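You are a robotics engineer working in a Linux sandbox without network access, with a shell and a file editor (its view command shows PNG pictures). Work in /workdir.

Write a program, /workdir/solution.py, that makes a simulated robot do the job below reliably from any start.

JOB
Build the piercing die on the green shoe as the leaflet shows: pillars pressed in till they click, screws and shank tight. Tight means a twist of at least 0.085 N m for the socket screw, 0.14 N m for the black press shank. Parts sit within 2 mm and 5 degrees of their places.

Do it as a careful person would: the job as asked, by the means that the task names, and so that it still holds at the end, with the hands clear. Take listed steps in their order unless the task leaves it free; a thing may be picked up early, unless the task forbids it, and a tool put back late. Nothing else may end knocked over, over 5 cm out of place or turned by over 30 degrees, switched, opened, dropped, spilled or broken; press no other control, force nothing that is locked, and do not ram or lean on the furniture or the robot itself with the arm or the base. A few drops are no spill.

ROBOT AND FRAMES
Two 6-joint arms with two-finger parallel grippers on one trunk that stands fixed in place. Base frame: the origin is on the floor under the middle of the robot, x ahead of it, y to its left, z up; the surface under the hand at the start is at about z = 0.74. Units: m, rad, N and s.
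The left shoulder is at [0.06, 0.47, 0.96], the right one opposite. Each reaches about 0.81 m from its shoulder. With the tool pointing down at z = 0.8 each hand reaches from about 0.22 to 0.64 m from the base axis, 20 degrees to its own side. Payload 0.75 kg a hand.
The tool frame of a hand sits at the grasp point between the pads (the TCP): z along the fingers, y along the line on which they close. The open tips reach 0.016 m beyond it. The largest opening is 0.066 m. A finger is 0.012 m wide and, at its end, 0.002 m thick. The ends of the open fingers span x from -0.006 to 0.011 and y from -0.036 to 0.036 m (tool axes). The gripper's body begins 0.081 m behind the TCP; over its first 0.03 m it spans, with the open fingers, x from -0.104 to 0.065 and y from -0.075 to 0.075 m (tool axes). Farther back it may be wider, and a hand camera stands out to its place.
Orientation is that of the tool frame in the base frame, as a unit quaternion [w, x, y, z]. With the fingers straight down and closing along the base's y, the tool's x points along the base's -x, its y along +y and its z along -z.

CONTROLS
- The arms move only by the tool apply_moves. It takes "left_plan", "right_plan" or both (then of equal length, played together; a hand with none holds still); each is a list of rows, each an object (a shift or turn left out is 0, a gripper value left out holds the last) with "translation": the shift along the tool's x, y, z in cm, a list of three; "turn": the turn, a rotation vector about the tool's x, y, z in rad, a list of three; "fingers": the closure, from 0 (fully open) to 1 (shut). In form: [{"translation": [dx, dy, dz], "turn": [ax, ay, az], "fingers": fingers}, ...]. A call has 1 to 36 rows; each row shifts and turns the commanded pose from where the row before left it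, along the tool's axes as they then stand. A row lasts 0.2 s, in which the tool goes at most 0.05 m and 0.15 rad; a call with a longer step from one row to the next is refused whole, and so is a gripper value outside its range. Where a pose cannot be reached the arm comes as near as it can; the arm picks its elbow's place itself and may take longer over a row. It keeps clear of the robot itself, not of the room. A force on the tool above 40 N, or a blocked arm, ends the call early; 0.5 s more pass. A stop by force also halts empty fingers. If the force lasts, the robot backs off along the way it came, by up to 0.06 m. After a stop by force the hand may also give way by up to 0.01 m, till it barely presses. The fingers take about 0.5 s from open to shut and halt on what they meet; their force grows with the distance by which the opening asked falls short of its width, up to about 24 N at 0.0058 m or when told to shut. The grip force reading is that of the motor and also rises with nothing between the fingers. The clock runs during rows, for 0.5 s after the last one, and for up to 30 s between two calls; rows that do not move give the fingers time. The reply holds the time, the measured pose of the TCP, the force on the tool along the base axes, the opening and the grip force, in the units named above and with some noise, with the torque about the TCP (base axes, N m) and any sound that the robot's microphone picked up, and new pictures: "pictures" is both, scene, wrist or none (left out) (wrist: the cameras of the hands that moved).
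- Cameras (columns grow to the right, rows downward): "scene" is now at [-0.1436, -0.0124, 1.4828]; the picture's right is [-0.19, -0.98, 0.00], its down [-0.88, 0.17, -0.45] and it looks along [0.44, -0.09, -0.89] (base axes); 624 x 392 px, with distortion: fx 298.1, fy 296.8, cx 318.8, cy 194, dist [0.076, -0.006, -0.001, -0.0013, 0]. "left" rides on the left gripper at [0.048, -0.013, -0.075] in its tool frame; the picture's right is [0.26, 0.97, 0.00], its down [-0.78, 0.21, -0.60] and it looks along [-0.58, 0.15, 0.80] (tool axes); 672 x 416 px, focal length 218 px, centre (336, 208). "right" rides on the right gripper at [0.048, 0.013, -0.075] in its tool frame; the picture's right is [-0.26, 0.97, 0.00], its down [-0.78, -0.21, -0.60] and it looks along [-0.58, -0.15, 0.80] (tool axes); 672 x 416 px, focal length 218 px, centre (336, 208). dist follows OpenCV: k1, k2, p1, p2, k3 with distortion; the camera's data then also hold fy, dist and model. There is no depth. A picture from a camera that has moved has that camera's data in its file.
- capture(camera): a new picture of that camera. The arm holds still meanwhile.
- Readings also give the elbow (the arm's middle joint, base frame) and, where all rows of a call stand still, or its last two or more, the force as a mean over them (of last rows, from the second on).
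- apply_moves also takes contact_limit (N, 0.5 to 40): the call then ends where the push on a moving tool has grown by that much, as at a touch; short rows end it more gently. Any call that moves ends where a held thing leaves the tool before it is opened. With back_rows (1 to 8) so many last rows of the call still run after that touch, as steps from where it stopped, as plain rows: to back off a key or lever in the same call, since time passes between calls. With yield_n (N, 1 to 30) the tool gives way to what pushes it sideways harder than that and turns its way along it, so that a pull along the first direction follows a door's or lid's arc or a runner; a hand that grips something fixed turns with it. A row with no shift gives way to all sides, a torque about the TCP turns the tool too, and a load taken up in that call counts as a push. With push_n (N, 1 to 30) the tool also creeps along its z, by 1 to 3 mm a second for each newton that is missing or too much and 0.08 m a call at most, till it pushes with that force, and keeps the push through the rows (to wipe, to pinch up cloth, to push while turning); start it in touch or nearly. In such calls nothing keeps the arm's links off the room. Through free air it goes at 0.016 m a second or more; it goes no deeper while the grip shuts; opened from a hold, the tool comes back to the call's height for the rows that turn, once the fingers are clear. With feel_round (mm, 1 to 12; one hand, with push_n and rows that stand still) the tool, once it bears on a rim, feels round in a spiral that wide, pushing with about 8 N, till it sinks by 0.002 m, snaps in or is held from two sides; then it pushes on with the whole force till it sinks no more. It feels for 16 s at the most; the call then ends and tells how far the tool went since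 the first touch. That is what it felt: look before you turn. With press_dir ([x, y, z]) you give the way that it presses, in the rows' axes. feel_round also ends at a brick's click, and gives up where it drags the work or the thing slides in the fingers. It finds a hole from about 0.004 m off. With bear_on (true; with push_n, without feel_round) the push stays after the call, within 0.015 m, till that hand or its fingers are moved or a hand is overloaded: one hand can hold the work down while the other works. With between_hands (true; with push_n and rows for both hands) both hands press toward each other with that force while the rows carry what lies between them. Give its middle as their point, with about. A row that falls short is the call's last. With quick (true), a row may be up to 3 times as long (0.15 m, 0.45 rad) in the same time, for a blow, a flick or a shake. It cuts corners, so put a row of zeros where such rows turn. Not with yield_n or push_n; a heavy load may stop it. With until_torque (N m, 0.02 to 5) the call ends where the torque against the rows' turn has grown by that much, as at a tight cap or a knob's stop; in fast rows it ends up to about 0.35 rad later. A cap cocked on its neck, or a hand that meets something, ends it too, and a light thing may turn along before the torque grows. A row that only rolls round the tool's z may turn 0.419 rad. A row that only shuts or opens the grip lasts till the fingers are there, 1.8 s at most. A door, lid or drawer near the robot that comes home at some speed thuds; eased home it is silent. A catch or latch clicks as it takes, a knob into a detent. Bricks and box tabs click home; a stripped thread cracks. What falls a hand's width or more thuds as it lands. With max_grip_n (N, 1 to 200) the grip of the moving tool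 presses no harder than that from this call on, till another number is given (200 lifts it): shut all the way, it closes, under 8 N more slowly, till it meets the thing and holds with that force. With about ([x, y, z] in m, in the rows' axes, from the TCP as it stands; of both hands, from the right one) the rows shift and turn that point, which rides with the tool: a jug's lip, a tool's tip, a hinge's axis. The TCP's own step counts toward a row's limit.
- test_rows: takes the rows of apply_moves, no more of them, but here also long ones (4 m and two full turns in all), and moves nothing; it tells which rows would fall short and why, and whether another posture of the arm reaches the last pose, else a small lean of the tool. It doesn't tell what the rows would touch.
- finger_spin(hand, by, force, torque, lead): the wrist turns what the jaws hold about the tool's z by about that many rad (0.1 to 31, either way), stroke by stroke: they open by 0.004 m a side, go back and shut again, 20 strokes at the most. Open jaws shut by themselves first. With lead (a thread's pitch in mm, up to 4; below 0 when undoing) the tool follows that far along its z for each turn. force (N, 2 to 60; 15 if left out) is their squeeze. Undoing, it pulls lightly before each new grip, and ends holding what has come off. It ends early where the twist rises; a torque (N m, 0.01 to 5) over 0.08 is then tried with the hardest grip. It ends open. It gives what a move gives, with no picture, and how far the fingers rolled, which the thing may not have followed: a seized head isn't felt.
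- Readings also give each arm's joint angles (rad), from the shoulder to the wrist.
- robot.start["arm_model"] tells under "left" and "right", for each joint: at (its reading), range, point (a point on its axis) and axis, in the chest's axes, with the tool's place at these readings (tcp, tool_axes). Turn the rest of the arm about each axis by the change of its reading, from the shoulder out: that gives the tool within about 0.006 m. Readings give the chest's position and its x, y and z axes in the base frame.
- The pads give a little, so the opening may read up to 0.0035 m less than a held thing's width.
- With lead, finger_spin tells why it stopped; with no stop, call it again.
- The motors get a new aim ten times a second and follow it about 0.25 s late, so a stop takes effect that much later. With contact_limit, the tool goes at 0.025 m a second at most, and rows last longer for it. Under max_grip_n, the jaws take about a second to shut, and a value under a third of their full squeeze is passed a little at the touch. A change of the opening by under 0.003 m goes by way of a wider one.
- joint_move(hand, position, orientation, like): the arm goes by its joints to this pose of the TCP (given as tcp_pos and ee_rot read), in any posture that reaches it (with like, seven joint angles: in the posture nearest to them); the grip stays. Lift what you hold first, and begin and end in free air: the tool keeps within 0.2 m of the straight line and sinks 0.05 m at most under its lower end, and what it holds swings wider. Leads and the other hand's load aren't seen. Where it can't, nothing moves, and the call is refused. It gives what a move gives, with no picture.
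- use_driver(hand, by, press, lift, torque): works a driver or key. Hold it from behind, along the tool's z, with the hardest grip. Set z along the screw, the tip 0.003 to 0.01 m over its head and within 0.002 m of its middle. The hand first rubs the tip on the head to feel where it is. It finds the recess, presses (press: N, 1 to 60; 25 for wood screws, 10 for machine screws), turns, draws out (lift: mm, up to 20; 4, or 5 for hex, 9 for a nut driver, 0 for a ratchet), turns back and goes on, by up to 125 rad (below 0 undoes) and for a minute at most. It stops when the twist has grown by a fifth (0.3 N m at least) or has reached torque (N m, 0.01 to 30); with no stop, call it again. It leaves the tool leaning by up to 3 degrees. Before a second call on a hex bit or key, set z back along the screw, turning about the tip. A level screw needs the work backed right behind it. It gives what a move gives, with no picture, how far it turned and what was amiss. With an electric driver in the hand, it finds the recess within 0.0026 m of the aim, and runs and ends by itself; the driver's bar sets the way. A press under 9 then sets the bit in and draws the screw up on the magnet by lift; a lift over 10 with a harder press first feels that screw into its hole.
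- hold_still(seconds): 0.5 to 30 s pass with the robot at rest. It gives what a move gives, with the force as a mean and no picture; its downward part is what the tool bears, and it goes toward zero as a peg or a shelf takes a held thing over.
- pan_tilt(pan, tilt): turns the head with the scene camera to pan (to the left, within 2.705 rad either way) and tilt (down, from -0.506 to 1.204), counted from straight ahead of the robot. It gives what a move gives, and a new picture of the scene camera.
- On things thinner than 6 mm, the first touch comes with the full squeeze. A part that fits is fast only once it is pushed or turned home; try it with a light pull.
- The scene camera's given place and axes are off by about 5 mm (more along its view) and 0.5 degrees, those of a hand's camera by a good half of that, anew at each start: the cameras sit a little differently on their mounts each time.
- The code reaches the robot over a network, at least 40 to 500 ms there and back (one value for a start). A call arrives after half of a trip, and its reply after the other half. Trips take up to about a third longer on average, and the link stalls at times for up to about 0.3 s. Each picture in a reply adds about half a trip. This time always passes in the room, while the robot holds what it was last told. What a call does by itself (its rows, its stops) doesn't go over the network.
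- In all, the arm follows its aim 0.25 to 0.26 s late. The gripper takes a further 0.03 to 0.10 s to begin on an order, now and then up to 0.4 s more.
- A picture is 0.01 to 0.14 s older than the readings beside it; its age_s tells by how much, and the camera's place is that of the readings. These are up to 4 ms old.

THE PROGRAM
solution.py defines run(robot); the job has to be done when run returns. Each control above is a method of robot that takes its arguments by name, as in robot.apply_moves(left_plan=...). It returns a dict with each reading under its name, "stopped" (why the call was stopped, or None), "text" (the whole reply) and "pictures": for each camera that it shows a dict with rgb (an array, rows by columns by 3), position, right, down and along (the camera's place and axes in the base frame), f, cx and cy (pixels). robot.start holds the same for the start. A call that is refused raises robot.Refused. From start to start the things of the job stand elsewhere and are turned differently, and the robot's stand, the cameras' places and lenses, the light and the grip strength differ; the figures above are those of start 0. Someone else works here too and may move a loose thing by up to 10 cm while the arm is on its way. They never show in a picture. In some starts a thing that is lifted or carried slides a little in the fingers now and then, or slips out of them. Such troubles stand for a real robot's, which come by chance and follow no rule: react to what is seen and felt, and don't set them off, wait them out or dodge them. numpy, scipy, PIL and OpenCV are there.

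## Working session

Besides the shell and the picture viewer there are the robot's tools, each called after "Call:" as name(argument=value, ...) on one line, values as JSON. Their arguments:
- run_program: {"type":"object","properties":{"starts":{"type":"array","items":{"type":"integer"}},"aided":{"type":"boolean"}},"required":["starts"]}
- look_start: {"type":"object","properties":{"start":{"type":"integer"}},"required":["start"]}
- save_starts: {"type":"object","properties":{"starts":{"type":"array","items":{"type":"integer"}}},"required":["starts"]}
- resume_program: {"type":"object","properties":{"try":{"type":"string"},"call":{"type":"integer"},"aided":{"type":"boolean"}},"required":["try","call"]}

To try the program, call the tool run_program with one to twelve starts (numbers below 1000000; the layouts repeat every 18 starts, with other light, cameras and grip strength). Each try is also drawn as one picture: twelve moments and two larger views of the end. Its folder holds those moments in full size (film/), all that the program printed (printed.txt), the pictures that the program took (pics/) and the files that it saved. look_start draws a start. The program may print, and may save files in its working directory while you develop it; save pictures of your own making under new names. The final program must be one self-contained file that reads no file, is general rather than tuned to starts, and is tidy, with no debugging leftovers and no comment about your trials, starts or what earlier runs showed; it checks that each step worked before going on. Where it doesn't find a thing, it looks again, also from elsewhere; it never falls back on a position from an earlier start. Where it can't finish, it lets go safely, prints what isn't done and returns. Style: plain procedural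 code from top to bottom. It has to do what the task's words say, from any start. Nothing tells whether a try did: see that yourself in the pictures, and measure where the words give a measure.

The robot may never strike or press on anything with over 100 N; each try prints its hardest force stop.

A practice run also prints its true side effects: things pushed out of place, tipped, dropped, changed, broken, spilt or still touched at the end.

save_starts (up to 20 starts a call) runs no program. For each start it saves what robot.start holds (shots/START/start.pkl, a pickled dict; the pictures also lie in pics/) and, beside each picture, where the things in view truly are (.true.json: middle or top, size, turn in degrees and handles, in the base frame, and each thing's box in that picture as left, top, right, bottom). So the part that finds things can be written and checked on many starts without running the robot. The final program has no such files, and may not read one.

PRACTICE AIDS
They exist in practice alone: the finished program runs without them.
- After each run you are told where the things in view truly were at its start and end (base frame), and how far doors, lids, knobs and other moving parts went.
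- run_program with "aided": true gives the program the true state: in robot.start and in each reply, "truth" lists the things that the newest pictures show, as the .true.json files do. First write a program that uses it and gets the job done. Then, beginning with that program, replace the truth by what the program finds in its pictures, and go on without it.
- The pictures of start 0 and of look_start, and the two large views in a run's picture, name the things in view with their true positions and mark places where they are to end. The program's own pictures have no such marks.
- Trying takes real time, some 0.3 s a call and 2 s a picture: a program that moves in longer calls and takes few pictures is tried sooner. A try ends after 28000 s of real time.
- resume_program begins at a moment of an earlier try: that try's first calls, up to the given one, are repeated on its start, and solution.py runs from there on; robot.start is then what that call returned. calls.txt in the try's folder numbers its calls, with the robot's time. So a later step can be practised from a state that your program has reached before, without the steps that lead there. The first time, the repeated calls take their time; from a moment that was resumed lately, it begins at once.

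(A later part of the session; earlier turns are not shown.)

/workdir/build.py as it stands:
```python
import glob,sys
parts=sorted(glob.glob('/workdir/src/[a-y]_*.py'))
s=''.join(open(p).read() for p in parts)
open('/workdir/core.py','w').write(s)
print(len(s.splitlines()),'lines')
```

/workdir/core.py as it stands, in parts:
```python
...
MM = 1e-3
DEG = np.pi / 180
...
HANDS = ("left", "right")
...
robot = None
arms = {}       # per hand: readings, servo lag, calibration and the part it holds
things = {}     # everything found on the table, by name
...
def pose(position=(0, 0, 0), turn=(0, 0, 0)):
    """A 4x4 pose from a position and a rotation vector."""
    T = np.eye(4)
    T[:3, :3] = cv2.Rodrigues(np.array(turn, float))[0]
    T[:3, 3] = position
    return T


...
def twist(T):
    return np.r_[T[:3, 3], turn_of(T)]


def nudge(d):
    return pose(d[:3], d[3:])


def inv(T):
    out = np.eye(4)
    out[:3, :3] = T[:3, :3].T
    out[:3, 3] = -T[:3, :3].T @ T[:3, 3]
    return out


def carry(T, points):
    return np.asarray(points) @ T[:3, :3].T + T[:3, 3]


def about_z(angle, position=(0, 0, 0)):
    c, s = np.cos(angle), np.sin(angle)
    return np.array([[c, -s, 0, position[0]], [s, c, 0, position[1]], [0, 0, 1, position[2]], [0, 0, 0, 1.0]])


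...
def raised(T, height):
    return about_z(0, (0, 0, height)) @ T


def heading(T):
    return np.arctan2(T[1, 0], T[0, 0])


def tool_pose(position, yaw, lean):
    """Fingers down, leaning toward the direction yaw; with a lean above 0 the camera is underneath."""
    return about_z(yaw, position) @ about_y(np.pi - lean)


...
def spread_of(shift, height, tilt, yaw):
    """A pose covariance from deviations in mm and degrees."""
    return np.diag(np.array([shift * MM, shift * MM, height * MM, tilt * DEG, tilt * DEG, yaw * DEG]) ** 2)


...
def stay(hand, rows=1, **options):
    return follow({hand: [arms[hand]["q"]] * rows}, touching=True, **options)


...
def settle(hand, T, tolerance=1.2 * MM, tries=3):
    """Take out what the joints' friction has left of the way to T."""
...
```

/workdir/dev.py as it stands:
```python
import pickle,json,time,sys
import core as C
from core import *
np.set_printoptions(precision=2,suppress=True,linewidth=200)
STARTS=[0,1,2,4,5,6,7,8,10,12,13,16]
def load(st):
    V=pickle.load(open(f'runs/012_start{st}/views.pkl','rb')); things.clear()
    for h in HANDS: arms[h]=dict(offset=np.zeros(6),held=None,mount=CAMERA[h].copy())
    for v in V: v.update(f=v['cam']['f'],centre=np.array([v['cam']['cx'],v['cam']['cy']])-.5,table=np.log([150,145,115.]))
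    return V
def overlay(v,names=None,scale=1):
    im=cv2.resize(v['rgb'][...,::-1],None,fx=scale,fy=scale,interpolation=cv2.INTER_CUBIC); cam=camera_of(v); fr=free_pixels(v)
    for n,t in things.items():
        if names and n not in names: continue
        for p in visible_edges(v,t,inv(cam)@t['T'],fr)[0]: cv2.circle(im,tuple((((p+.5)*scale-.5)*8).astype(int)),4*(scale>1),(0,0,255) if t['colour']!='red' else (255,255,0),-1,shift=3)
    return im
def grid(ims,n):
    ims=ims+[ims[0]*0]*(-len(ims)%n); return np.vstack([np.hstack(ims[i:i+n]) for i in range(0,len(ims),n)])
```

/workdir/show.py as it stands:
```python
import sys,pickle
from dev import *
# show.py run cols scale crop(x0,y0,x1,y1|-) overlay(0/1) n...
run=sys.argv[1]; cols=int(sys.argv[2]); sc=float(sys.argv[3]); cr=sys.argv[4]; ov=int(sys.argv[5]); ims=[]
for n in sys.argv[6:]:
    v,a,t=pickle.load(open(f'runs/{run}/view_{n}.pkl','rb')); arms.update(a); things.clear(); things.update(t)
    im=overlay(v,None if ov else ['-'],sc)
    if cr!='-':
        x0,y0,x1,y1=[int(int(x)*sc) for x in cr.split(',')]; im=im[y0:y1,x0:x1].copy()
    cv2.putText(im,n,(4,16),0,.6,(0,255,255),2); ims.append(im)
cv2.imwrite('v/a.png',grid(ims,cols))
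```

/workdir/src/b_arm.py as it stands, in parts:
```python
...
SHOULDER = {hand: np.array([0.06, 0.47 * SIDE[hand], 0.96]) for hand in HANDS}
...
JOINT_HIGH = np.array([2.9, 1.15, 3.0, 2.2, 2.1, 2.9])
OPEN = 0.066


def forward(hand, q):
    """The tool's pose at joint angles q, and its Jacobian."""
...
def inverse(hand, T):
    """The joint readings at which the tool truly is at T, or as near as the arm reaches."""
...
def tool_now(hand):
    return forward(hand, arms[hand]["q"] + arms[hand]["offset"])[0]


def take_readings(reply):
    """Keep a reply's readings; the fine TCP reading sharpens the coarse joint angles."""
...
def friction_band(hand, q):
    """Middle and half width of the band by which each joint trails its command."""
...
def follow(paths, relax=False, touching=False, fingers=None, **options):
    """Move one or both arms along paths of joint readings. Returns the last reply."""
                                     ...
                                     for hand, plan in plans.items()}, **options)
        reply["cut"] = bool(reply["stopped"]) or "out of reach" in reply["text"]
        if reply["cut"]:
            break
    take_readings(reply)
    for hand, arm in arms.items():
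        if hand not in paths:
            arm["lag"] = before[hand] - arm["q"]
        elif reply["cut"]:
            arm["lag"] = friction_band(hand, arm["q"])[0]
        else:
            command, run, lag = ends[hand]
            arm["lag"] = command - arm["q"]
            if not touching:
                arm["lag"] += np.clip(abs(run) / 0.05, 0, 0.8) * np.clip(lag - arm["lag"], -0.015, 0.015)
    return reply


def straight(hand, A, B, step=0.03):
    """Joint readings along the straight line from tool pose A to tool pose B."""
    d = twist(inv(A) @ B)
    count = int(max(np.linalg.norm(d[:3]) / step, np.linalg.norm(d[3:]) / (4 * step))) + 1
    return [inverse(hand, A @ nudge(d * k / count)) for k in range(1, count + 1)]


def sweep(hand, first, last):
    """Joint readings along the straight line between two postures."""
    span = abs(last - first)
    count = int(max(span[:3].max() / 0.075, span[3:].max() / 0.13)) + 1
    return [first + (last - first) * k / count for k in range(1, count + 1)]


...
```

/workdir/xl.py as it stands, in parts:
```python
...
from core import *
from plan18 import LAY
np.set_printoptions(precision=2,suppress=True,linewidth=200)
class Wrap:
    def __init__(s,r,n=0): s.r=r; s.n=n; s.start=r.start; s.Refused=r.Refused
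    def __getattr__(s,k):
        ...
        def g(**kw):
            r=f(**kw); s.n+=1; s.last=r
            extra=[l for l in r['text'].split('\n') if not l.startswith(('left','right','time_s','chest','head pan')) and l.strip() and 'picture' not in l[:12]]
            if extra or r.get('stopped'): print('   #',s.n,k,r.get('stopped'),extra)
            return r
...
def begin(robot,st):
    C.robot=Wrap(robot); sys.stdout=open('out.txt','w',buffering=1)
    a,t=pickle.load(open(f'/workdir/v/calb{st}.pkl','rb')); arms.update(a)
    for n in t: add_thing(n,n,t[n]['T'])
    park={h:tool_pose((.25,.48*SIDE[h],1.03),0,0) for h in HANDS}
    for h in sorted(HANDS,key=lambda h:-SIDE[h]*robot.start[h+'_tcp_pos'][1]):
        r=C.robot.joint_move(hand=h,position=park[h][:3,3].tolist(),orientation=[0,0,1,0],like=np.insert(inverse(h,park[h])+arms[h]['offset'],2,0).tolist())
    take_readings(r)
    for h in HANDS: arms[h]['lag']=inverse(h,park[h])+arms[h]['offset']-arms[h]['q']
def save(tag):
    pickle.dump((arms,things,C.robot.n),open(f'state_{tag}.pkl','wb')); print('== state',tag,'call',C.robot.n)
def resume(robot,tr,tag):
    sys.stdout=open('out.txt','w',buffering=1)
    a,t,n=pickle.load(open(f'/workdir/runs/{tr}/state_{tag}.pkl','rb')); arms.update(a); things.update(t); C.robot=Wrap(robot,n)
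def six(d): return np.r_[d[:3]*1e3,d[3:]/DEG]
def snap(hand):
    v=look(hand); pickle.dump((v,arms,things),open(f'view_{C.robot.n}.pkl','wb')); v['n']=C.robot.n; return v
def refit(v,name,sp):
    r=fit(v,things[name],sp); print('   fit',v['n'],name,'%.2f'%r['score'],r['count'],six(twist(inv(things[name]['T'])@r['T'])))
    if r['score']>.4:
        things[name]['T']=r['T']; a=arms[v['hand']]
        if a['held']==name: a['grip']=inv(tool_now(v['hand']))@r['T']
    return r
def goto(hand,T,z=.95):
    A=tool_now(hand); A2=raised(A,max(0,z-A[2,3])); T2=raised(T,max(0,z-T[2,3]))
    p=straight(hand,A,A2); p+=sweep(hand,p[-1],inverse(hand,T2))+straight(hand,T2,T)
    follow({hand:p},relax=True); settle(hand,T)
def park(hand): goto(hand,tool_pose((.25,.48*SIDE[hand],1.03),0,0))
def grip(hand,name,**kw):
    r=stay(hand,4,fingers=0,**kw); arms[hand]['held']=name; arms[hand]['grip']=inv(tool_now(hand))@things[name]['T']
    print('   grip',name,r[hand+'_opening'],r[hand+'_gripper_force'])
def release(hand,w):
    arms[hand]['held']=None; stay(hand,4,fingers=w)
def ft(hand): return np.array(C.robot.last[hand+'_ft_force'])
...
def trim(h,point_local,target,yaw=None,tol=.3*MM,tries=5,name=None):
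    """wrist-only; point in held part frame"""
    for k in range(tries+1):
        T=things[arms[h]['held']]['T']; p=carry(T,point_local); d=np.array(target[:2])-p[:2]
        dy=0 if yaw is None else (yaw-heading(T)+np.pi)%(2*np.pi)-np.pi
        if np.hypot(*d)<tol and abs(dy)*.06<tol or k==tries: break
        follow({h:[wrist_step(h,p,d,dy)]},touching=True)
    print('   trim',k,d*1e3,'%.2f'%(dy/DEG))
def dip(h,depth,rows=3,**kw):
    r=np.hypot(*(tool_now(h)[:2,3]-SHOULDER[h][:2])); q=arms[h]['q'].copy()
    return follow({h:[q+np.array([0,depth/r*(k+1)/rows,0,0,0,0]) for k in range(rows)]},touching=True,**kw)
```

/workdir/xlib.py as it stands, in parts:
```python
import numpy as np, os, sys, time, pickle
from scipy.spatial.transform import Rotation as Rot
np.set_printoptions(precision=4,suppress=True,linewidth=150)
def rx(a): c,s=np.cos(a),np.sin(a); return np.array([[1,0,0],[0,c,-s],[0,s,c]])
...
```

View /workdir/v/a.png

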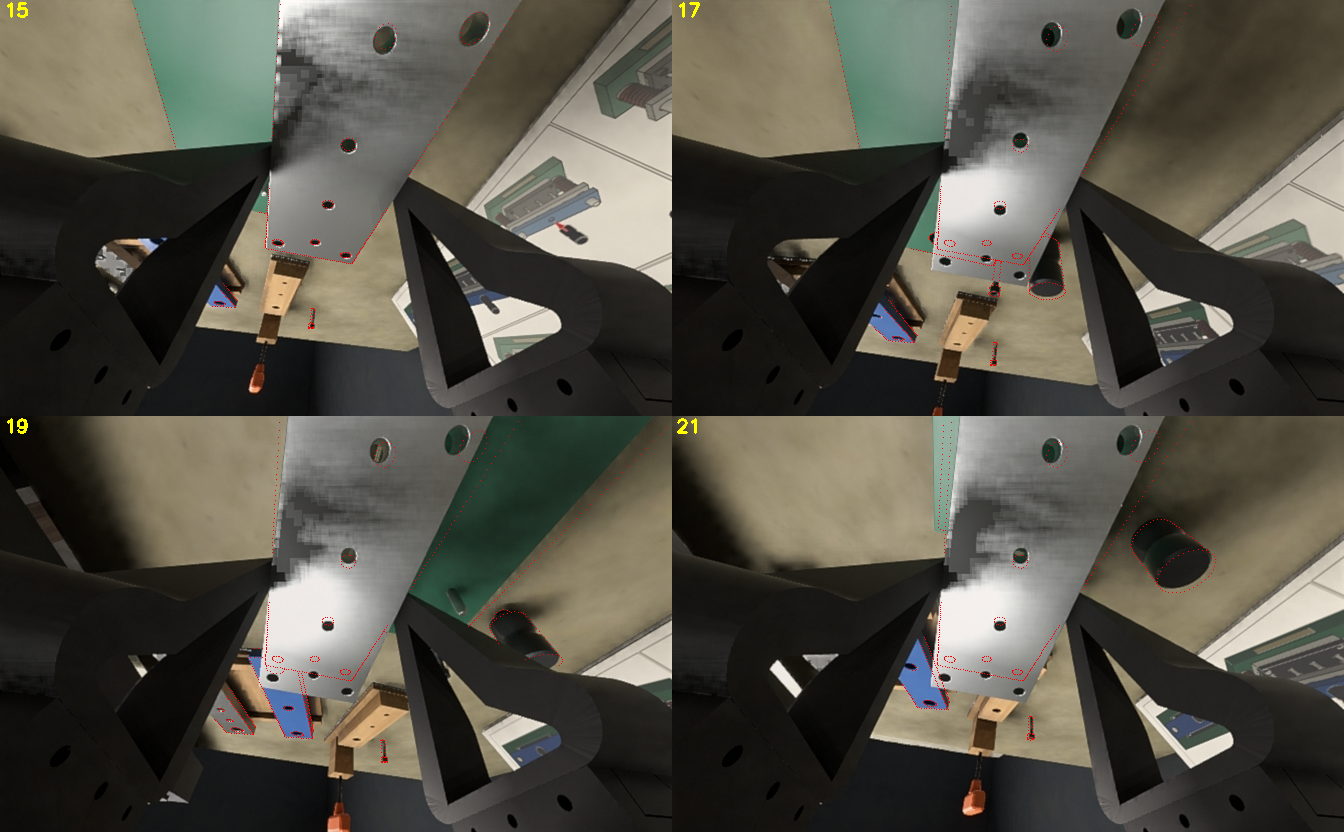

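```bash
cd /workdir && python - <<'E'
s=open('src/b_arm.py').read()
a=s.index('def straight(')
s=s[:a]+'''def paced(postures, pace=1.0):
    """Rows along a line of postures that start and end gently, so that no joint falls behind the others."""
    way = np.r_[0, np.cumsum((abs(np.diff(postures, axis=0)) / PACE).max(1) + 1e-9)] / pace
    count = max(1, int(np.ceil(way[-1] + 3 if way[-1] > 4 else 4 * np.sqrt(way[-1]) - 1)))
    steps = np.minimum(np.minimum(np.arange(count) + 1, count - np.arange(count)), 4)
    at = np.cumsum(steps) / steps.sum() * way[-1]
    return list(np.transpose([np.interp(at, way, joint) for joint in np.transpose(postures)]))


def straight(hand, A, B, pace=1.0):
    """Joint readings along the straight line from tool pose A to tool pose B."""
    d = twist(inv(A) @ B)
    return paced([inverse(hand, A @ nudge(d * share)) for share in np.linspace(0, 1, 9)], pace)


def move(hand, T, pace=0.6, **options):
    return follow({hand: straight(hand, tool_now(hand), T, pace)}, **options)
'''
s=s.replace('OPEN = 0.066\n','PACE = np.array([0.075, 0.05, 0.06, 0.13, 0.13, 0.14])\nOPEN = 0.066\n')
s=s.replace('''        elif reply["cut"]:
            arm["lag"] = friction_band(hand, arm["q"])[0]
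''','''        elif "commanded pose is now" in reply["text"]:
            arm["lag"] = np.zeros(6)
        elif reply["cut"]:
            arm["lag"] = friction_band(hand, arm["q"])[0]
''')
open('src/b_arm.py','w').write(s)
s=open('xl.py').read()
s=s.replace("p+=sweep(hand,p[-1],inverse(hand,T2))","p+=paced([p[-1],inverse(hand,T2)])")
s=s.replace("'chest','head pan'))","'chest','head pan','stops so far','stopped in'))")
s=s.replace("s.Refused=r.Refused","s.Refused=r.Refused; s.cmd={}; s.log=open('cmd.pkl','wb')")
s=s.replace('''            extra=[''','''            for h in HANDS:
                if k=='joint_move' and kw['hand']==h:
                    w,x,y,z=kw['orientation']; T=np.eye(4); T[:3,:3]=Rot.from_quat([x,y,z,w]).as_matrix(); T[:3,3]=kw['position']; s.cmd[h]=T
                elif h+'_plan' in kw and h in s.cmd:
                    if r['stopped'] or 'out of reach' in r['text'] or 'push_n' in kw: del s.cmd[h]; continue
                    for row in kw[h+'_plan']: s.cmd[h]=s.cmd[h]@pose(np.array(row.get('translation',[0,0,0]))/100,row.get('turn',[0,0,0]))
                elif kw.get('hand')==h: s.cmd.pop(h,0); continue
                else: continue
                pickle.dump(dict(n=s.n,hand=h,t=r['time_s'],cmd=inverse(h,s.cmd[h])+arms[h]['offset'],q=np.delete(r[h+'_joint angles'],2),pos=r[h+'_tcp_pos'],held=arms[h]['held'],lag=arms[h].get('lag'),ft=r[h+'_ft_force'],rows=len(kw.get(h+'_plan',[]))),s.log); s.log.flush()
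            extra=[''')
s=s.replace("from plan18","from scipy.spatial.transform import Rotation as Rot\nfrom plan18")
s+='''
def sync(h):
    q=arms[h]['q']+friction_band(h,arms[h]['q'])[0]; T=forward(h,q)[0]; x,y,z,w=Rot.from_matrix(T[:3,:3]).as_quat()
    take_readings(C.robot.joint_move(hand=h,position=T[:3,3].tolist(),orientation=[w,x,y,z],like=np.insert(q,2,0).tolist())); arms[h]['lag']=q-arms[h]['q']
'''
open('xl.py','w').write(s)
E
python build.py
cat > solution.py <<'E'
import sys; sys.path.insert(0,'/workdir')
from xl import *
def run(robot):
    resume(robot,'014_start7','a'); h='left'; n='die plate'; things[n]['mass']=.55
    seat=lambda z,d=(0,0): raised(things['shoe']['T']@pose((*d,.02)),z)@inv(arms[h]['grip'])
    rel=lambda: six(twist(inv(things['shoe']['T']@pose((0,0,.02)))@things[n]['T']))
    move(h,seat(.06)); print(rel(),C.robot.last['time_s']); sync(h); print(rel(),C.robot.last['time_s'])
    for d,z in [((0,-.06),.06),((.05,-.06),.06),((-.10,0),.06),((0,-.05),.045)]:
        move(h,seat(z,d)); print(d,z,rel()); v=snap(h); refit(v,n,spread_of(1,1,1,1)); refit(v,'shoe',spread_of(2,1,.3,.5))
    save('b')
    for d in [(0,0),(0,.7),(.7,0),(0,-.7),(-.7,0),(0,1.4),(1.4,0)]:
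        d=np.array(d)*MM
        move(h,seat(.038,d)); print(d*1e3,'up',rel()); move(h,seat(.027,d),.3); print('   hover',rel())
        S=things['shoe']['T']; out=things[n]['T'][:2,3]-SHOULDER[h][:2]; out/=np.linalg.norm(out)
        gap=max(0,rel()[2]*MM-.024)
        trim(h,(0,0,0),carry(S,(*d,0))[:2]+.31*gap*out,heading(S))
        dip(h,gap+.005); print('   down',rel(),ft(h))
    for d in [(2,0),(0,-2)]:
        d=np.array(d)*MM
        move(h,seat(.038,d)); move(h,seat(.0265,d),.3); print(d*1e3,'hover',rel())
        down=tool_now(h)[:3,:3].T@[0,0,-1]
        r=stay(h,3,push_n=8,feel_round=4,press_dir=down.tolist()); print('   felt',rel(),ft(h),r['time_s'])
        v=snap(h); refit(v,n,spread_of(1,1,1,1)); print('   seen',rel())
        move(h,raised(tool_now(h),.05-rel()[2]*MM),.3,touching=True); print('   up',rel()); sync(h)
    move(h,seat(.05,(0,-.05))); v=snap(h); refit(v,n,spread_of(1,1,1,1)); refit(v,'shoe',spread_of(2,1,.3,.5))
E
```

```text
602 lines
```

Call:
resume_program(try="014_start7", call=13)

```text
start 7: the program ran to its end; ended at 127 s after 72 calls; force stops 1, the hardest at 40 N; side effects: pd die is still touched; picture: runs/016_start7/film.png
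truly, at the start (base frame, m): bright die plate middle [0.286, 0.296, 0.765], turned -94.0 degrees; black stripper plate middle [0.385, 0.289, 0.765], turned -94.0 degrees; red die spring middle [0.215, 0.253, 0.763], turned 137.0 degrees; red die spring middle [0.282, 0.091, 0.763], turned -173.0 degrees; piercing punch middle [0.5, 0.286, 0.777], turned -97.0 degrees; piercing punch middle [0.496, 0.25, 0.777], turned -97.0 degrees; piercing punch middle [0.492, 0.214, 0.777], turned -97.0 degrees; piercing punch middle [0.488, 0.178, 0.777], turned -97.0 degrees; grey punch plate middle [0.246, -0.229, 0.765], turned -75.0 degrees; blue pressure plate middle [0.333, -0.205, 0.765], turned -75.0 degrees; guide pillar middle [0.512, 0.385, 0.819], turned -97.0 degrees; socket screw middle [0.515, -0.337, 0.757], turned -26.0 degrees; guide pillar middle [0.506, 0.33, 0.819], turned -97.0 degrees; socket screw middle [0.455, -0.078, 0.757], turned -104.0 degrees; black press shank middle [0.483, -0.025, 0.765], turned 31.0 degrees; green die shoe middle [0.399, 0.05, 0.762], turned -90.0 degrees
truly, at the end (base frame, m): bright die plate middle [0.349, 0.05, 0.814], turned -90.0 degrees; black stripper plate middle [0.385, 0.289, 0.765], turned -94.0 degrees; red die spring middle [0.215, 0.253, 0.763], turned 137.0 degrees; red die spring middle [0.282, 0.091, 0.763], turned -173.0 degrees; piercing punch middle [0.5, 0.286, 0.777], turned -97.0 degrees; piercing punch middle [0.496, 0.25, 0.777], turned -97.0 degrees; piercing punch middle [0.492, 0.214, 0.777], turned -97.0 degrees; piercing punch middle [0.488, 0.178, 0.777], turned -97.0 degrees; grey punch plate middle [0.246, -0.229, 0.765], turned -75.0 degrees; blue pressure plate middle [0.333, -0.205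, 0.765], turned -75.0 degrees; guide pillar middle [0.512, 0.385, 0.819], turned -97.0 degrees; socket screw middle [0.515, -0.337, 0.757], turned -26.0 degrees; guide pillar middle [0.506, 0.33, 0.819], turned -97.0 degrees; socket screw middle [0.455, -0.078, 0.757], turned -104.0 degrees; black press shank middle [0.483, -0.025, 0.765], turned 31.0 degrees; green die shoe middle [0.396, 0.053, 0.762], turned -91.0 degrees
```

```bash
cd /workdir; cat runs/016*/out.txt
```

```text
[-0.54  0.53 62.14  0.32  0.05  0.06] 26.3
[-0.32  0.55 62.53  0.33  0.03  0.04] 27.2
(0, -0.06) 0.06 [  0.79 -60.77  58.15  -0.07   0.15  -0.2 ]
   fit 17 die plate 0.84 297 [ 0.48  0.04  0.3   0.12 -0.12  0.04]
   fit 17 shoe 0.97 73 [-0.75  0.32  0.44 -0.02 -0.06 -0.1 ]
(0.05, -0.06) 0.06 [ 47.71 -59.67  57.97  -0.12   0.35   0.2 ]
   fit 19 die plate 0.85 297 [ 0.04  0.01 -0.04  0.19 -0.01  0.  ]
   fit 19 shoe 0.98 54 [-0.16 -0.21 -0.07 -0.    0.01 -0.03]
(-0.1, 0) 0.06 [-100.2    -0.08   60.8     0.02   -0.17   -0.15]
   fit 21 die plate 0.85 298 [-0.07 -0.01  0.03 -0.19  0.04  0.  ]
   fit 21 shoe 0.94 92 [-0.01  0.47 -0.02 -0.    0.01  0.21]
(0, -0.05) 0.045 [ -0.95 -49.94  43.84   0.17   0.28   0.02]
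   fit 23 die plate 0.85 297 [-0.01 -0.02  0.13 -0.35 -0.    0.01]
   fit 23 shoe 0.97 71 [ 0.17 -0.43  0.03 -0.03 -0.04 -0.09]
== state b call 23
[0. 0.] up [ 0.23 -0.62 37.85 -0.13  0.12  0.02]
   hover [ 0.22  0.86 28.33  0.16 -0.31 -0.15]
   trim 5 [0.81 0.07] 0.01
   down [-0.3  -0.81 20.22 -0.72 -0.34 -0.21] [-7.5  9.6  0.5]
[0.  0.7] up [ 0.58  0.89 36.68 -0.38 -0.09 -0.09]
   hover [ 1.51  1.66 27.53  0.25 -0.28 -0.11]
   trim 1 [ 0.29 -0.  ] 0.13
   down [-0.58 -1.15 21.35 -0.2   0.41 -0.2 ] [ 0.8 -1.4  0.1]
[0.7 0. ] up [ 1.59  0.12 39.23 -0.07  0.01 -0.03]
   hover [ 1.16  1.48 28.33  0.18 -0.11 -0.11]
   trim 5 [-0.66 -0.67] 0.12
   down [ 0.81  1.42 22.21 -0.08 -0.13 -0.28] [-4.8  5.3  5.3]
[ 0.  -0.7] up [-0.55  0.9  38.33 -0.05 -0.14  0.17]
   hover [ 0.52  1.12 28.56  0.34 -0.22  0.2 ]
   trim 4 [-0.08  0.18] -0.02
   down [ 0.1  -1.   20.82 -0.14 -0.09 -0.03] [ 1.9 -0.9  0.2]
[-0.7  0. ] up [-1.44  1.13 38.33  0.01 -0.17  0.05]
   hover [-0.61  0.81 28.97  0.17  0.1   0.11]
   trim 3 [ 0.24 -0.04] -0.10
   down [-0.22 -0.64 18.75 -0.02  0.27 -0.25] [-1.8  2.1 -1. ]
[0.  1.4] up [-0.51  2.16 37.25  0.08  0.05  0.06]
   hover [-0.08  1.3  26.02 -0.11  0.19 -0.05]
   trim 4 [-0.13 -0.26] -0.28
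   down [ 0.43  2.05 22.17  0.19  0.23  0.21] [0.6 0.1 4.9]
[1.4 0. ] up [ 2.76 -0.91 38.06  0.22 -0.02  0.17]
   hover [ 0.57  0.16 29.53  0.06 -0.16  0.04]
   trim 5 [ 0.36 -1.54] 0.15
   down [-0.39 -0.76 18.02 -0.36  0.32 -0.46] [-8.9  9.2 -0.7]
[2. 0.] hover [ 1.97 -0.04 26.35  0.09  0.11  0.1 ]
   # 74 apply_moves stopped in row 3 (left hand): it sank and bears again, or is held from two sides; the commanded pose is now the measured one ['the left tool went since the first touch: [-0.001, 0.0038, -0.0222]']
   felt [ 0.01 -0.35  0.22  0.37 -0.92 -0.55] [ 5.1 -5.9  3.1] 105.7
   fit 75 die plate 0.88 298 [-0.15  0.02  0.2   0.02  0.69  0.17]
   seen [-0.17 -0.44  0.51  0.35 -0.2  -0.39]
   up [ 0.98  1.6  58.75  0.94 -0.84 -0.24]
[ 0. -2.] hover [-0.8  -3.56 24.92  0.    0.14 -0.19]
   # 80 apply_moves stopped in row 3 (left hand): it sank and bears again, or is held from two sides; the commanded pose is now the measured one ['the left tool went since the first touch: [0.0017, 0.0006, -0.022]']
   felt [ 0.01 -0.56  0.5   0.16  0.1  -0.37] [-7.3  7.2 -1.4] 119.6
   fit 81 die plate 0.88 297 [ 0.   -0.01  0.06 -0.01 -0.32  0.03]
   seen [ 0.13 -0.42  0.48  0.27 -0.2  -0.33]
   # 82 apply_moves stopped in row 8 (left hand): the force on the tool passed its limit at 40 N (the readings are from after the stop); the commanded pose is now the measured one []
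   up [-0.79 -1.05 17.98 -0.52  1.08 -0.25]
   fit 85 die plate 0.84 297 [ 0.02 -0.04 -0.13 -0.08  1.23  0.03]
   fit 85 shoe 0.95 69 [-2.18 -3.06 -0.08 -0.02  0.04 -0.55]
```

```bash
cd /workdir && cat >> xl.py <<'E'
def bearing(h,p): return np.arctan2(p[1]-SHOULDER[h][1],p[0]-SHOULDER[h][0])
def gpose(p,yaw,lean,d=.005): return tool_pose(p,yaw,lean)@pose((-.0015,0,-.016+d))
def pick(h,n,height,lean,d=.005,w=.066,yaw=None,lift=.06,dofit=True,**kw):
    t=things[n]
    def G():
        p=carry(t['T'],(0,0,height)); y=yaw if yaw is not None else bearing(h,p) if 'sections' in t else heading(t['T'])+(np.pi if h=='right' else 0)
        return gpose(p,y,lean*DEG,d)
    goto(h,G()@pose((0,0,-.04))); stay(h,3,fingers=w); v=snap(h)
    if dofit: refit(v,n,spread_of(3,.5,.2,1 if 'sections' not in t else .01))
    move(h,G(),.4,relax=True); settle(h,G(),1*MM); print('   at grasp',six(twist(inv(G())@tool_now(h)))); v=snap(h)
    grip(h,n,**kw); v=snap(h)
    T=raised(tool_now(h),lift); move(h,T,.4); print('   lift',(tool_now(h)-T)[:3,3]*1e3,ft(h)); v=snap(h)
    if dofit: refit(v,n,spread_of(1.5,1.5,2,1 if 'sections' not in t else .01))
def aim(h,S):
    """tool pose that puts the held part at S (round parts: turned to suit the arm)"""
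    t=things[arms[h]['held']]; T=S@inv(arms[h]['grip'])
    if 'sections' in t:
        a=bearing(h,S[:3,3])-np.arctan2(T[1,1],T[0,1])+np.pi/2; T=S@about_z(a)@inv(arms[h]['grip'])
    return T
def insert(h,S,entry,push=8,feel=4,z=.93,off=(0,0)):
    n=arms[h]['held']; rel=lambda: six(twist(inv(aim(h,S)@arms[h]['grip'])@things[n]['T']))
    H=pose((*off,0))@aim(h,raised(S,entry+.004))
    goto(h,raised(H,.02),z); move(h,H,.3,relax=True); settle(h,H); v=snap(h); print('   hover',rel())
    down=tool_now(h)[:3,:3].T@[0,0,-1]; t0=C.robot.last['time_s']
    r=stay(h,3,push_n=push,feel_round=feel,press_dir=down.tolist()); print('   felt',rel(),ft(h),'%.1f s'%(r['time_s']-t0),r[h+'_opening']); v=snap(h)
def leave(h,w,S=None,back=.05):
    n=arms[h]['held']; release(h,w)
    if S is not None: things[n]['T']=S
    move(h,tool_now(h)@pose((0,0,-back)),.4,touching=True); sync(h); snap(h)
def on_shoe(x,y,z): return things['shoe']['T']@pose(np.array([x,y,z])*MM)
E
cat > solution.py <<'E'
import sys; sys.path.insert(0,'/workdir')
from xl import *
def run(robot):
    resume(robot,'016_start7','b'); h='left'; things['stripper']['mass']=.5
    S=on_shoe(0,0,20); insert(h,S,.024,z=.85); leave(h,.066,S); save('die')
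    pick(h,'stripper',.0075,10); S=on_shoe(0,0,31); insert(h,S,.013,z=.87); leave(h,.066,S); park(h); save('stripper')
    h='right'
    n='screw 0'; pick(h,n,.031,5,w=.026); S=on_shoe(57,-21,20); insert(h,S,.021,push=5,feel=3); save('screw0')
    for k in range(3):
        r=C.robot.finger_spin(hand=h,by=31,lead=1.0,torque=.12); take_readings(r); print('spin',r['time_s'],tool_now(h)[:3,3]*1e3,r[h+'_opening'])
        v=C.robot.capture(camera=h)
        if 'twist' in r['text'] or 'tight' in r['text']: break
    arms[h]['held']=None; arms[h]['lag']=friction_band(h,arms[h]['q'])[0]
    move(h,raised(tool_now(h),.05),.4,touching=True); sync(h); snap(h); save('spun0')
E
```

```text
(no output)
```

Call:
resume_program(try="016_start7", call=23)

```text
start 7: the program ran to its end; ended at 200 s after 68 calls; force stops 0; side effects: none; picture: runs/017_start7/film.png
truly, at the start (base frame, m): bright die plate middle [0.286, 0.296, 0.765], turned -94.0 degrees; black stripper plate middle [0.385, 0.289, 0.765], turned -94.0 degrees; red die spring middle [0.215, 0.253, 0.763], turned 137.0 degrees; red die spring middle [0.282, 0.091, 0.763], turned -173.0 degrees; piercing punch middle [0.5, 0.286, 0.777], turned -97.0 degrees; piercing punch middle [0.496, 0.25, 0.777], turned -97.0 degrees; piercing punch middle [0.492, 0.214, 0.777], turned -97.0 degrees; piercing punch middle [0.488, 0.178, 0.777], turned -97.0 degrees; grey punch plate middle [0.246, -0.229, 0.765], turned -75.0 degrees; blue pressure plate middle [0.333, -0.205, 0.765], turned -75.0 degrees; guide pillar middle [0.512, 0.385, 0.819], turned -97.0 degrees; socket screw middle [0.515, -0.337, 0.757], turned -26.0 degrees; guide pillar middle [0.506, 0.33, 0.819], turned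 -97.0 degrees; socket screw middle [0.455, -0.078, 0.757], turned -104.0 degrees; black press shank middle [0.483, -0.025, 0.765], turned 31.0 degrees; green die shoe middle [0.399, 0.05, 0.762], turned -90.0 degrees
truly, at the end (base frame, m): bright die plate middle [0.415, 0.045, 0.78], turned -92.0 degrees; black stripper plate middle [0.418, 0.05, 0.79], turned -89.0 degrees; red die spring middle [0.215, 0.253, 0.763], turned 137.0 degrees; red die spring middle [0.282, 0.091, 0.763], turned -173.0 degrees; piercing punch middle [0.5, 0.286, 0.777], turned -97.0 degrees; piercing punch middle [0.496, 0.25, 0.777], turned -97.0 degrees; piercing punch middle [0.492, 0.214, 0.777], turned -97.0 degrees; piercing punch middle [0.488, 0.178, 0.777], turned -97.0 degrees; grey punch plate middle [0.246, -0.229, 0.765], turned -75.0 degrees; blue pressure plate middle [0.333, -0.205, 0.765], turned -75.0 degrees; guide pillar middle [0.512, 0.385, 0.819], turned -97.0 degrees; socket screw middle [0.361, 0.012, 0.764], turned -85.0 degrees; guide pillar middle [0.506, 0.33, 0.819], turned -97.0 degrees; socket screw middle [0.455, -0.078, 0.757], turned -104.0 degrees; black press shank middle [0.483, -0.025, 0.765], turned 31.0 degrees; green die shoe middle [0.399, 0.05, 0.762], turned -90.0 degrees
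```

```bash
cd /workdir; cat runs/017*/out.txt
```

```text
   hover [ 0.78  0.11 28.53  0.04 -0.24  0.01]
   # 33 apply_moves stopped in row 3 (left hand): it sank and bears again, or is held from two sides; the commanded pose is now the measured one ['the left tool went since the first touch: [0.0069, 0.0014, -0.0099]']
   felt [ 6.18 12.03 12.41  1.15 -3.46  0.15] [-8.6  7.9 -1.6] 9.7 s 0.0558
== state die call 38
   fit 43 stripper 0.86 258 [-0.27  0.2  -0.75 -0.03  0.08  0.01]
   at grasp [-0.4  -0.04  0.47  0.17  0.07  0.33]
   grip stripper 0.0562 32.5
   lift [1.68 0.46 0.74] [  0.7  -0.1 -13.4]
   fit 49 stripper 0.83 302 [ 0.58  0.29 -0.49  0.12 -0.27 -0.1 ]
   hover [ 0.39 -0.42 17.98 -0.11 -0.07  0.09]
   # 56 apply_moves stopped in row 3 (left hand): it sank and bears again, or is held from two sides; the commanded pose is now the measured one ['the left tool went since the first touch: [0.0063, 0.0, -0.0056]']
   felt [ 6.31 10.77 12.52  1.09 -2.17 -0.37] [ 1.7 -1.9  4.6] 9.1 s 0.0562
== state stripper call 62
   fit 65 screw 0 0.89 55 [ 2.54  0.55 -0.01 -0.01  0.   -0.  ]
   at grasp [-0.3  -0.37 -0.   -0.17 -0.03 -0.1 ]
   grip screw 0 0.0086 33.5
   lift [-0.25  0.87 -2.1 ] [-0.7  0.3 -7.9]
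   fit 73 screw 0 0.96 37 [ 0.88 -0.51  0.1   0.91 -0.75 -0.  ]
   hover [-0.36  0.25 24.28  0.23 -0.    0.07]
   # 81 apply_moves stopped in row 3 (right hand): it sank and bears again, or is held from two sides; the commanded pose is now the measured one ['the right tool went since the first touch: [-0.0034, 0.0009, -0.0136]']
   felt [ 4.19  5.2   4.93  0.88 -1.44  0.29] [ -7.1 -10.2   0.1] 6.2 s 0.0086
== state screw0 call 82
   # 83 finger_spin the grip shut on nothing ['fingers rolled: 2.618', 'strokes: 2', 'stopped: the grip shut on nothing']
spin 191.5 [380.51   7.22 813.88] 0.0007
   # 84 capture None ['taken']
   # 85 finger_spin the jaws are shut, and hold nothing ['fingers rolled: 0.0', 'strokes: 0', 'stopped: the jaws are shut, and hold nothing']
spin 193.8 [380.71   7.33 814.08] 0.0007
   # 86 capture None ['taken']
   # 87 finger_spin the jaws are shut, and hold nothing ['fingers rolled: 0.0', 'strokes: 0', 'stopped: the jaws are shut, and hold nothing']
spin 196.1 [380.82   7.32 814.28] 0.0007
   # 88 capture None ['taken']
== state spun0 call 91
```

```bash
cd /workdir && ls runs/017_start7/view_* | tr '\n' ' ' | sed 's#runs/017_start7/view_##g'; python show.py 017_start7 3 .75 - 0 32 34 38 55 57 62 65 69 73
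```

```text
32.pkl 34.pkl 38.pkl 43.pkl 45.pkl 47.pkl 49.pkl 55.pkl 57.pkl 61.pkl 65.pkl 69.pkl 71.pkl 73.pkl 80.pkl 82.pkl 91.pkl Traceback (most recent call last):
  File "/workdir/show.py", line 6, in <module>
    v,a,t=pickle.load(open(f'runs/{run}/view_{n}.pkl','rb')); arms.update(a); things.clear(); things.update(t)
                      ~~~~^^^^^^^^^^^^^^^^^^^^^^^^^^^^^^^^^
FileNotFoundError: [Errno 2] No such file or directory: 'runs/017_start7/view_62.pkl'
```

View /workdir/v/a.png

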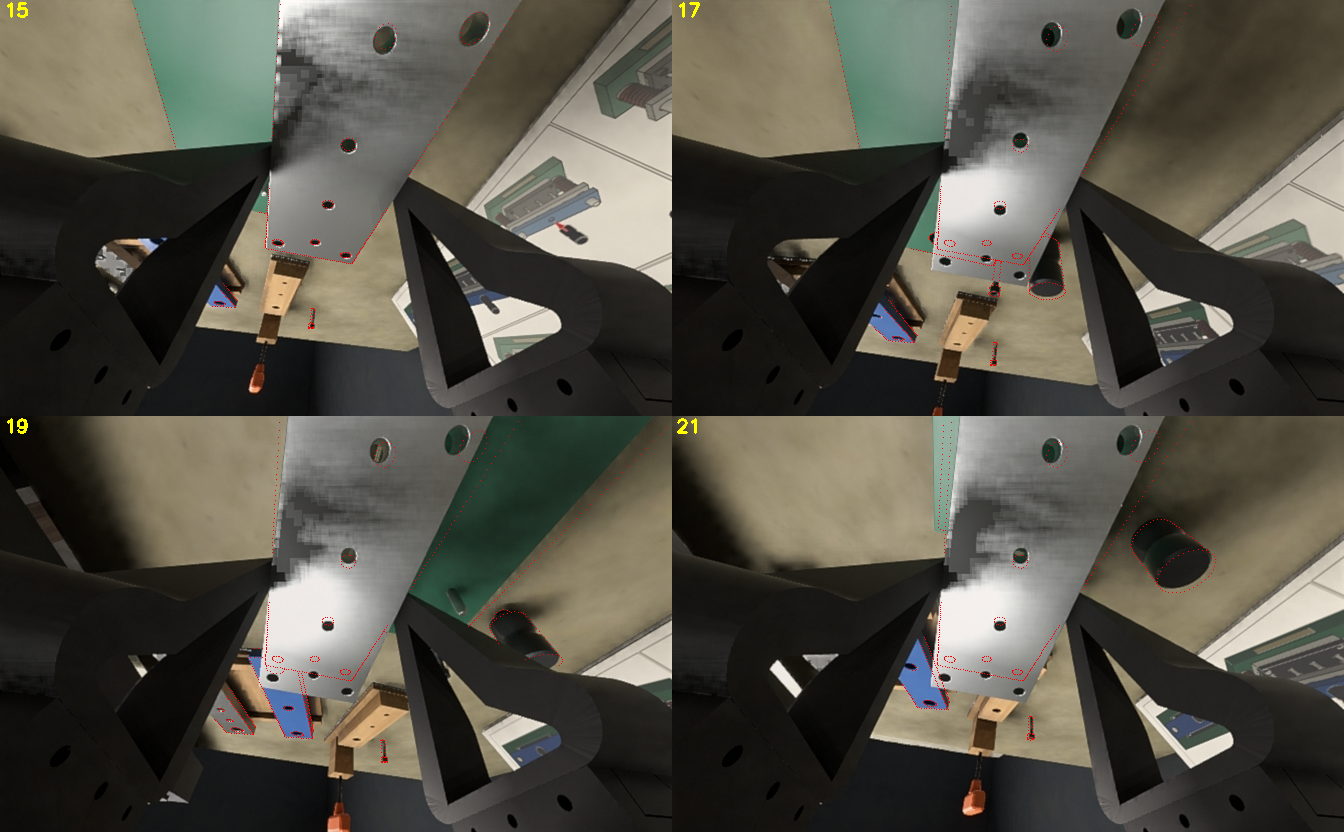

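```bash
cd /workdir && python show.py 017_start7 3 1 130,0,560,330 0 32 34 38 65 69 73; python - <<'E'
import pickle,numpy as np
np.set_printoptions(precision=0,suppress=True,linewidth=200)
from dev import *
np.set_printoptions(precision=0,suppress=True,linewidth=200)
f=open('runs/016_start7/cmd.pkl','rb'); last=None
a,t,_=pickle.load(open('runs/016_start7/state_b.pkl','rb')); arms.update(a); things.update(t)
try:
    while 1:
        d=pickle.load(f); m,hf=friction_band('left',d['q'])
        if last is not None and d['n']<52: print(d['n'],d['rows'],'dcmd',(d['cmd']-last['cmd'])*1e3,'dq',(d['q']-last['q'])*1e3,'lag',(d['cmd']-d['q'])*1e3)
        last=d
except EOFError: print(m*1e3,hf*1e3)
E
```

```text
16 10 dcmd [  96. -136.  226.    3. -114.   84.] dq [  96. -110.  218.    0. -110.   80.] lag [  0. -66.   1.   3.  -6.   4.]
17 1 dcmd [-0.  1. -1. -1.  0. -0.] dq [ 0. -1.  0.  0.  0.  0.] lag [  0. -64.   1.   2.  -6.   4.]
18 10 dcmd [  52.  173. -254.  -19.  114.   71.] dq [  49.  127. -236.  -16.  107.   73.] lag [  4. -18. -18.  -0.   2.   2.]
19 1 dcmd [-0.  0.  1.  0.  0. -0.] dq [ 0.  2.  0. -2.  0.  0.] lag [  3. -20. -17.   2.   2.   2.]
20 15 dcmd [-304. -267.  418.   66. -150. -359.] dq [-300. -229.  407.   65. -143. -358.] lag [ -1. -58.  -5.   3.  -6.   1.]
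21 1 dcmd [-0.  0. -0.  0.  0. -0.] dq [ 0.  0.  0.  1. -2.  0.] lag [ -1. -58.  -5.   2.  -4.   1.]
22 9 dcmd [ 234.  181. -204.  -46.   27.  266.] dq [ 230.  138. -185.  -48.   19.  266.] lag [  2. -14. -24.   4.   5.   1.]
23 1 dcmd [ 0. -0.  0.  0. -1. -0.] dq [ 0.  2. -3.  0.  3.  0.] lag [  2. -16. -20.   4.   1.   1.]
24 8 dcmd [ -81.  107. -180.   11.   75.  -78.] dq [ -75.  106. -178.    7.   76.  -72.] lag [ -4. -16. -22.   7.  -0.  -5.]
25 4 dcmd [ -1.  17.  22.   2. -35.  -5.] dq [ -3.  14.  10.   5. -34. -12.] lag [ -2. -13. -10.   5.  -1.   1.]
26 1 dcmd [-0. -2.  0.  7. -5.  0.] dq [ 0.  0.  0.  8. -5.  0.] lag [ -2. -15. -10.   3.  -1.   2.]
27 1 dcmd [ 0.  0.  0. -5.  7. -0.] dq [-2.  2.  0.  0.  7.  0.] lag [  0. -17. -10.  -1.  -1.   2.]
28 1 dcmd [-0. -0. -0.  4. -8. -9.] dq [ -2.   0.   0.   4.  -2. -16.] lag [  2. -17. -10.  -1.  -7.   9.]
29 1 dcmd [-0. -0. -0.  9.  0.  2.] dq [ 0.  0.  0.  7. -1.  2.] lag [  2. -17. -10.   1.  -6.   8.]
30 1 dcmd [-0. -0. -0. -5.  0. -0.] dq [ 0.  2.  0. -2.  0.  5.] lag [  2. -19. -10.  -1.  -6.   3.]
31 3 dcmd [ 0. 21. -0.  4.  3. -2.] dq [ 0. 12.  0. -2. -4. -3.] lag [  2. -10. -10.   5.   1.   4.]
32 3 dcmd [  4. -84. -24. -22.  38.  18.] dq [  2. -23. -19. -13.  40.  15.] lag [  5. -72. -15.  -4.  -1.   8.]
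33 3 dcmd [  0.  65.  22.  -1. -35.  -1.] dq [  4.  13.  12.  -4. -33.   0.] lag [  1. -20.  -5.  -1.  -2.   7.]
34 1 dcmd [-0.  0. -2. -0.  9.  0.] dq [0. 0. 2. 0. 2. 0.] lag [  1. -19.  -9.  -1.   4.   7.]
35 3 dcmd [ 0. 16. -0.  1. -1. -3.] dq [ 1.  8.  2. -3. -2.  2.] lag [  0. -11. -11.   3.   5.   2.]
36 3 dcmd [ -4. -85. -18.  -1.  27.   9.] dq [  0. -26. -16.   0.  35.   7.] lag [ -4. -70. -13.   2.  -3.   4.]
37 4 dcmd [  0.  68.  21.   4. -35. -10.] dq [ -1.  18.   9.   1. -30.  -7.] lag [ -3. -20.  -1.   5.  -8.   1.]
38 1 dcmd [-0. -0. -3.  4.  1. -1.] dq [0. 1. 1. 0. 0. 0.] lag [ -3. -21.  -6.  10.  -8.   1.]
39 1 dcmd [-0. -0. -0.  0. -4. -3.] dq [ 0.  0.  0.  2. -3. -2.] lag [ -3. -21.  -6.   8.  -8.  -0.]
40 1 dcmd [-0. -0. -0.  1.  0.  0.] dq [ 0.  0.  0.  0. -2.  0.] lag [ -3. -21.  -6.   9.  -6.   0.]
41 1 dcmd [-0. -0. -0. -0.  0.  0.] dq [0. 2. 0. 0. 0. 0.] lag [ -3. -23.  -6.   9.  -6.   0.]
42 1 dcmd [-0. -0. -0.  0.  0.  0.] dq [0. 0. 0. 0. 0. 0.] lag [ -3. -23.  -6.   9.  -5.   0.]
43 3 dcmd [ 0. 20. -0. -5.  0.  0.] dq [-2.  7.  0.  4. -3. -7.] lag [-1. -9. -6.  0. -2.  7.]
44 4 dcmd [  6. -93.   5.  -8.  29.  13.] dq [  0. -31.   2.  -4.  29.  13.] lag [  5. -71.  -3.  -3.  -2.   7.]
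45 4 dcmd [  0.  69.   6.   2. -32.  -9.] dq [  2.  15.   7.  -3. -29.   1.] lag [  3. -17.  -4.   2.  -4.  -3.]
46 1 dcmd [-1. -2. -1.  9.  7. -4.] dq [ 0.  0.  2.  5.  0. -8.] lag [  2. -19.  -7.   6.   2.   1.]
47 1 dcmd [ -0.  -0.  -0.   1. -11.   5.] dq [ 0.  2.  0.  8. -4. -2.] lag [  2. -21.  -7.  -2.  -5.   8.]
48 1 dcmd [ 0.  0.  0. -5.  7. -0.] dq [ 0.  0.  0. -8. -2.  3.] lag [  2. -21.  -7.   2.   4.   5.]
49 1 dcmd [ 0.  0.  0.  5. -1. -1.] dq [0. 0. 2. 2. 0. 0.] lag [  2. -21.  -9.   5.   3.   4.]
50 3 dcmd [ 0. 20. -0. -0. -3. -0.] dq [ 0. 10.  0.  0. -3. -1.] lag [  2. -11.  -9.   4.   4.   5.]
51 3 dcmd [ -6. -87. -19. -12.  35.   7.] dq [ -4. -29.  -7.  -4.  35.   3.] lag [ -0. -68. -20.  -3.   3.   9.]
[  0. -37.  -8.   0.  -1.   0.] [ 3. 24.  7.  2.  4.  3.]
```

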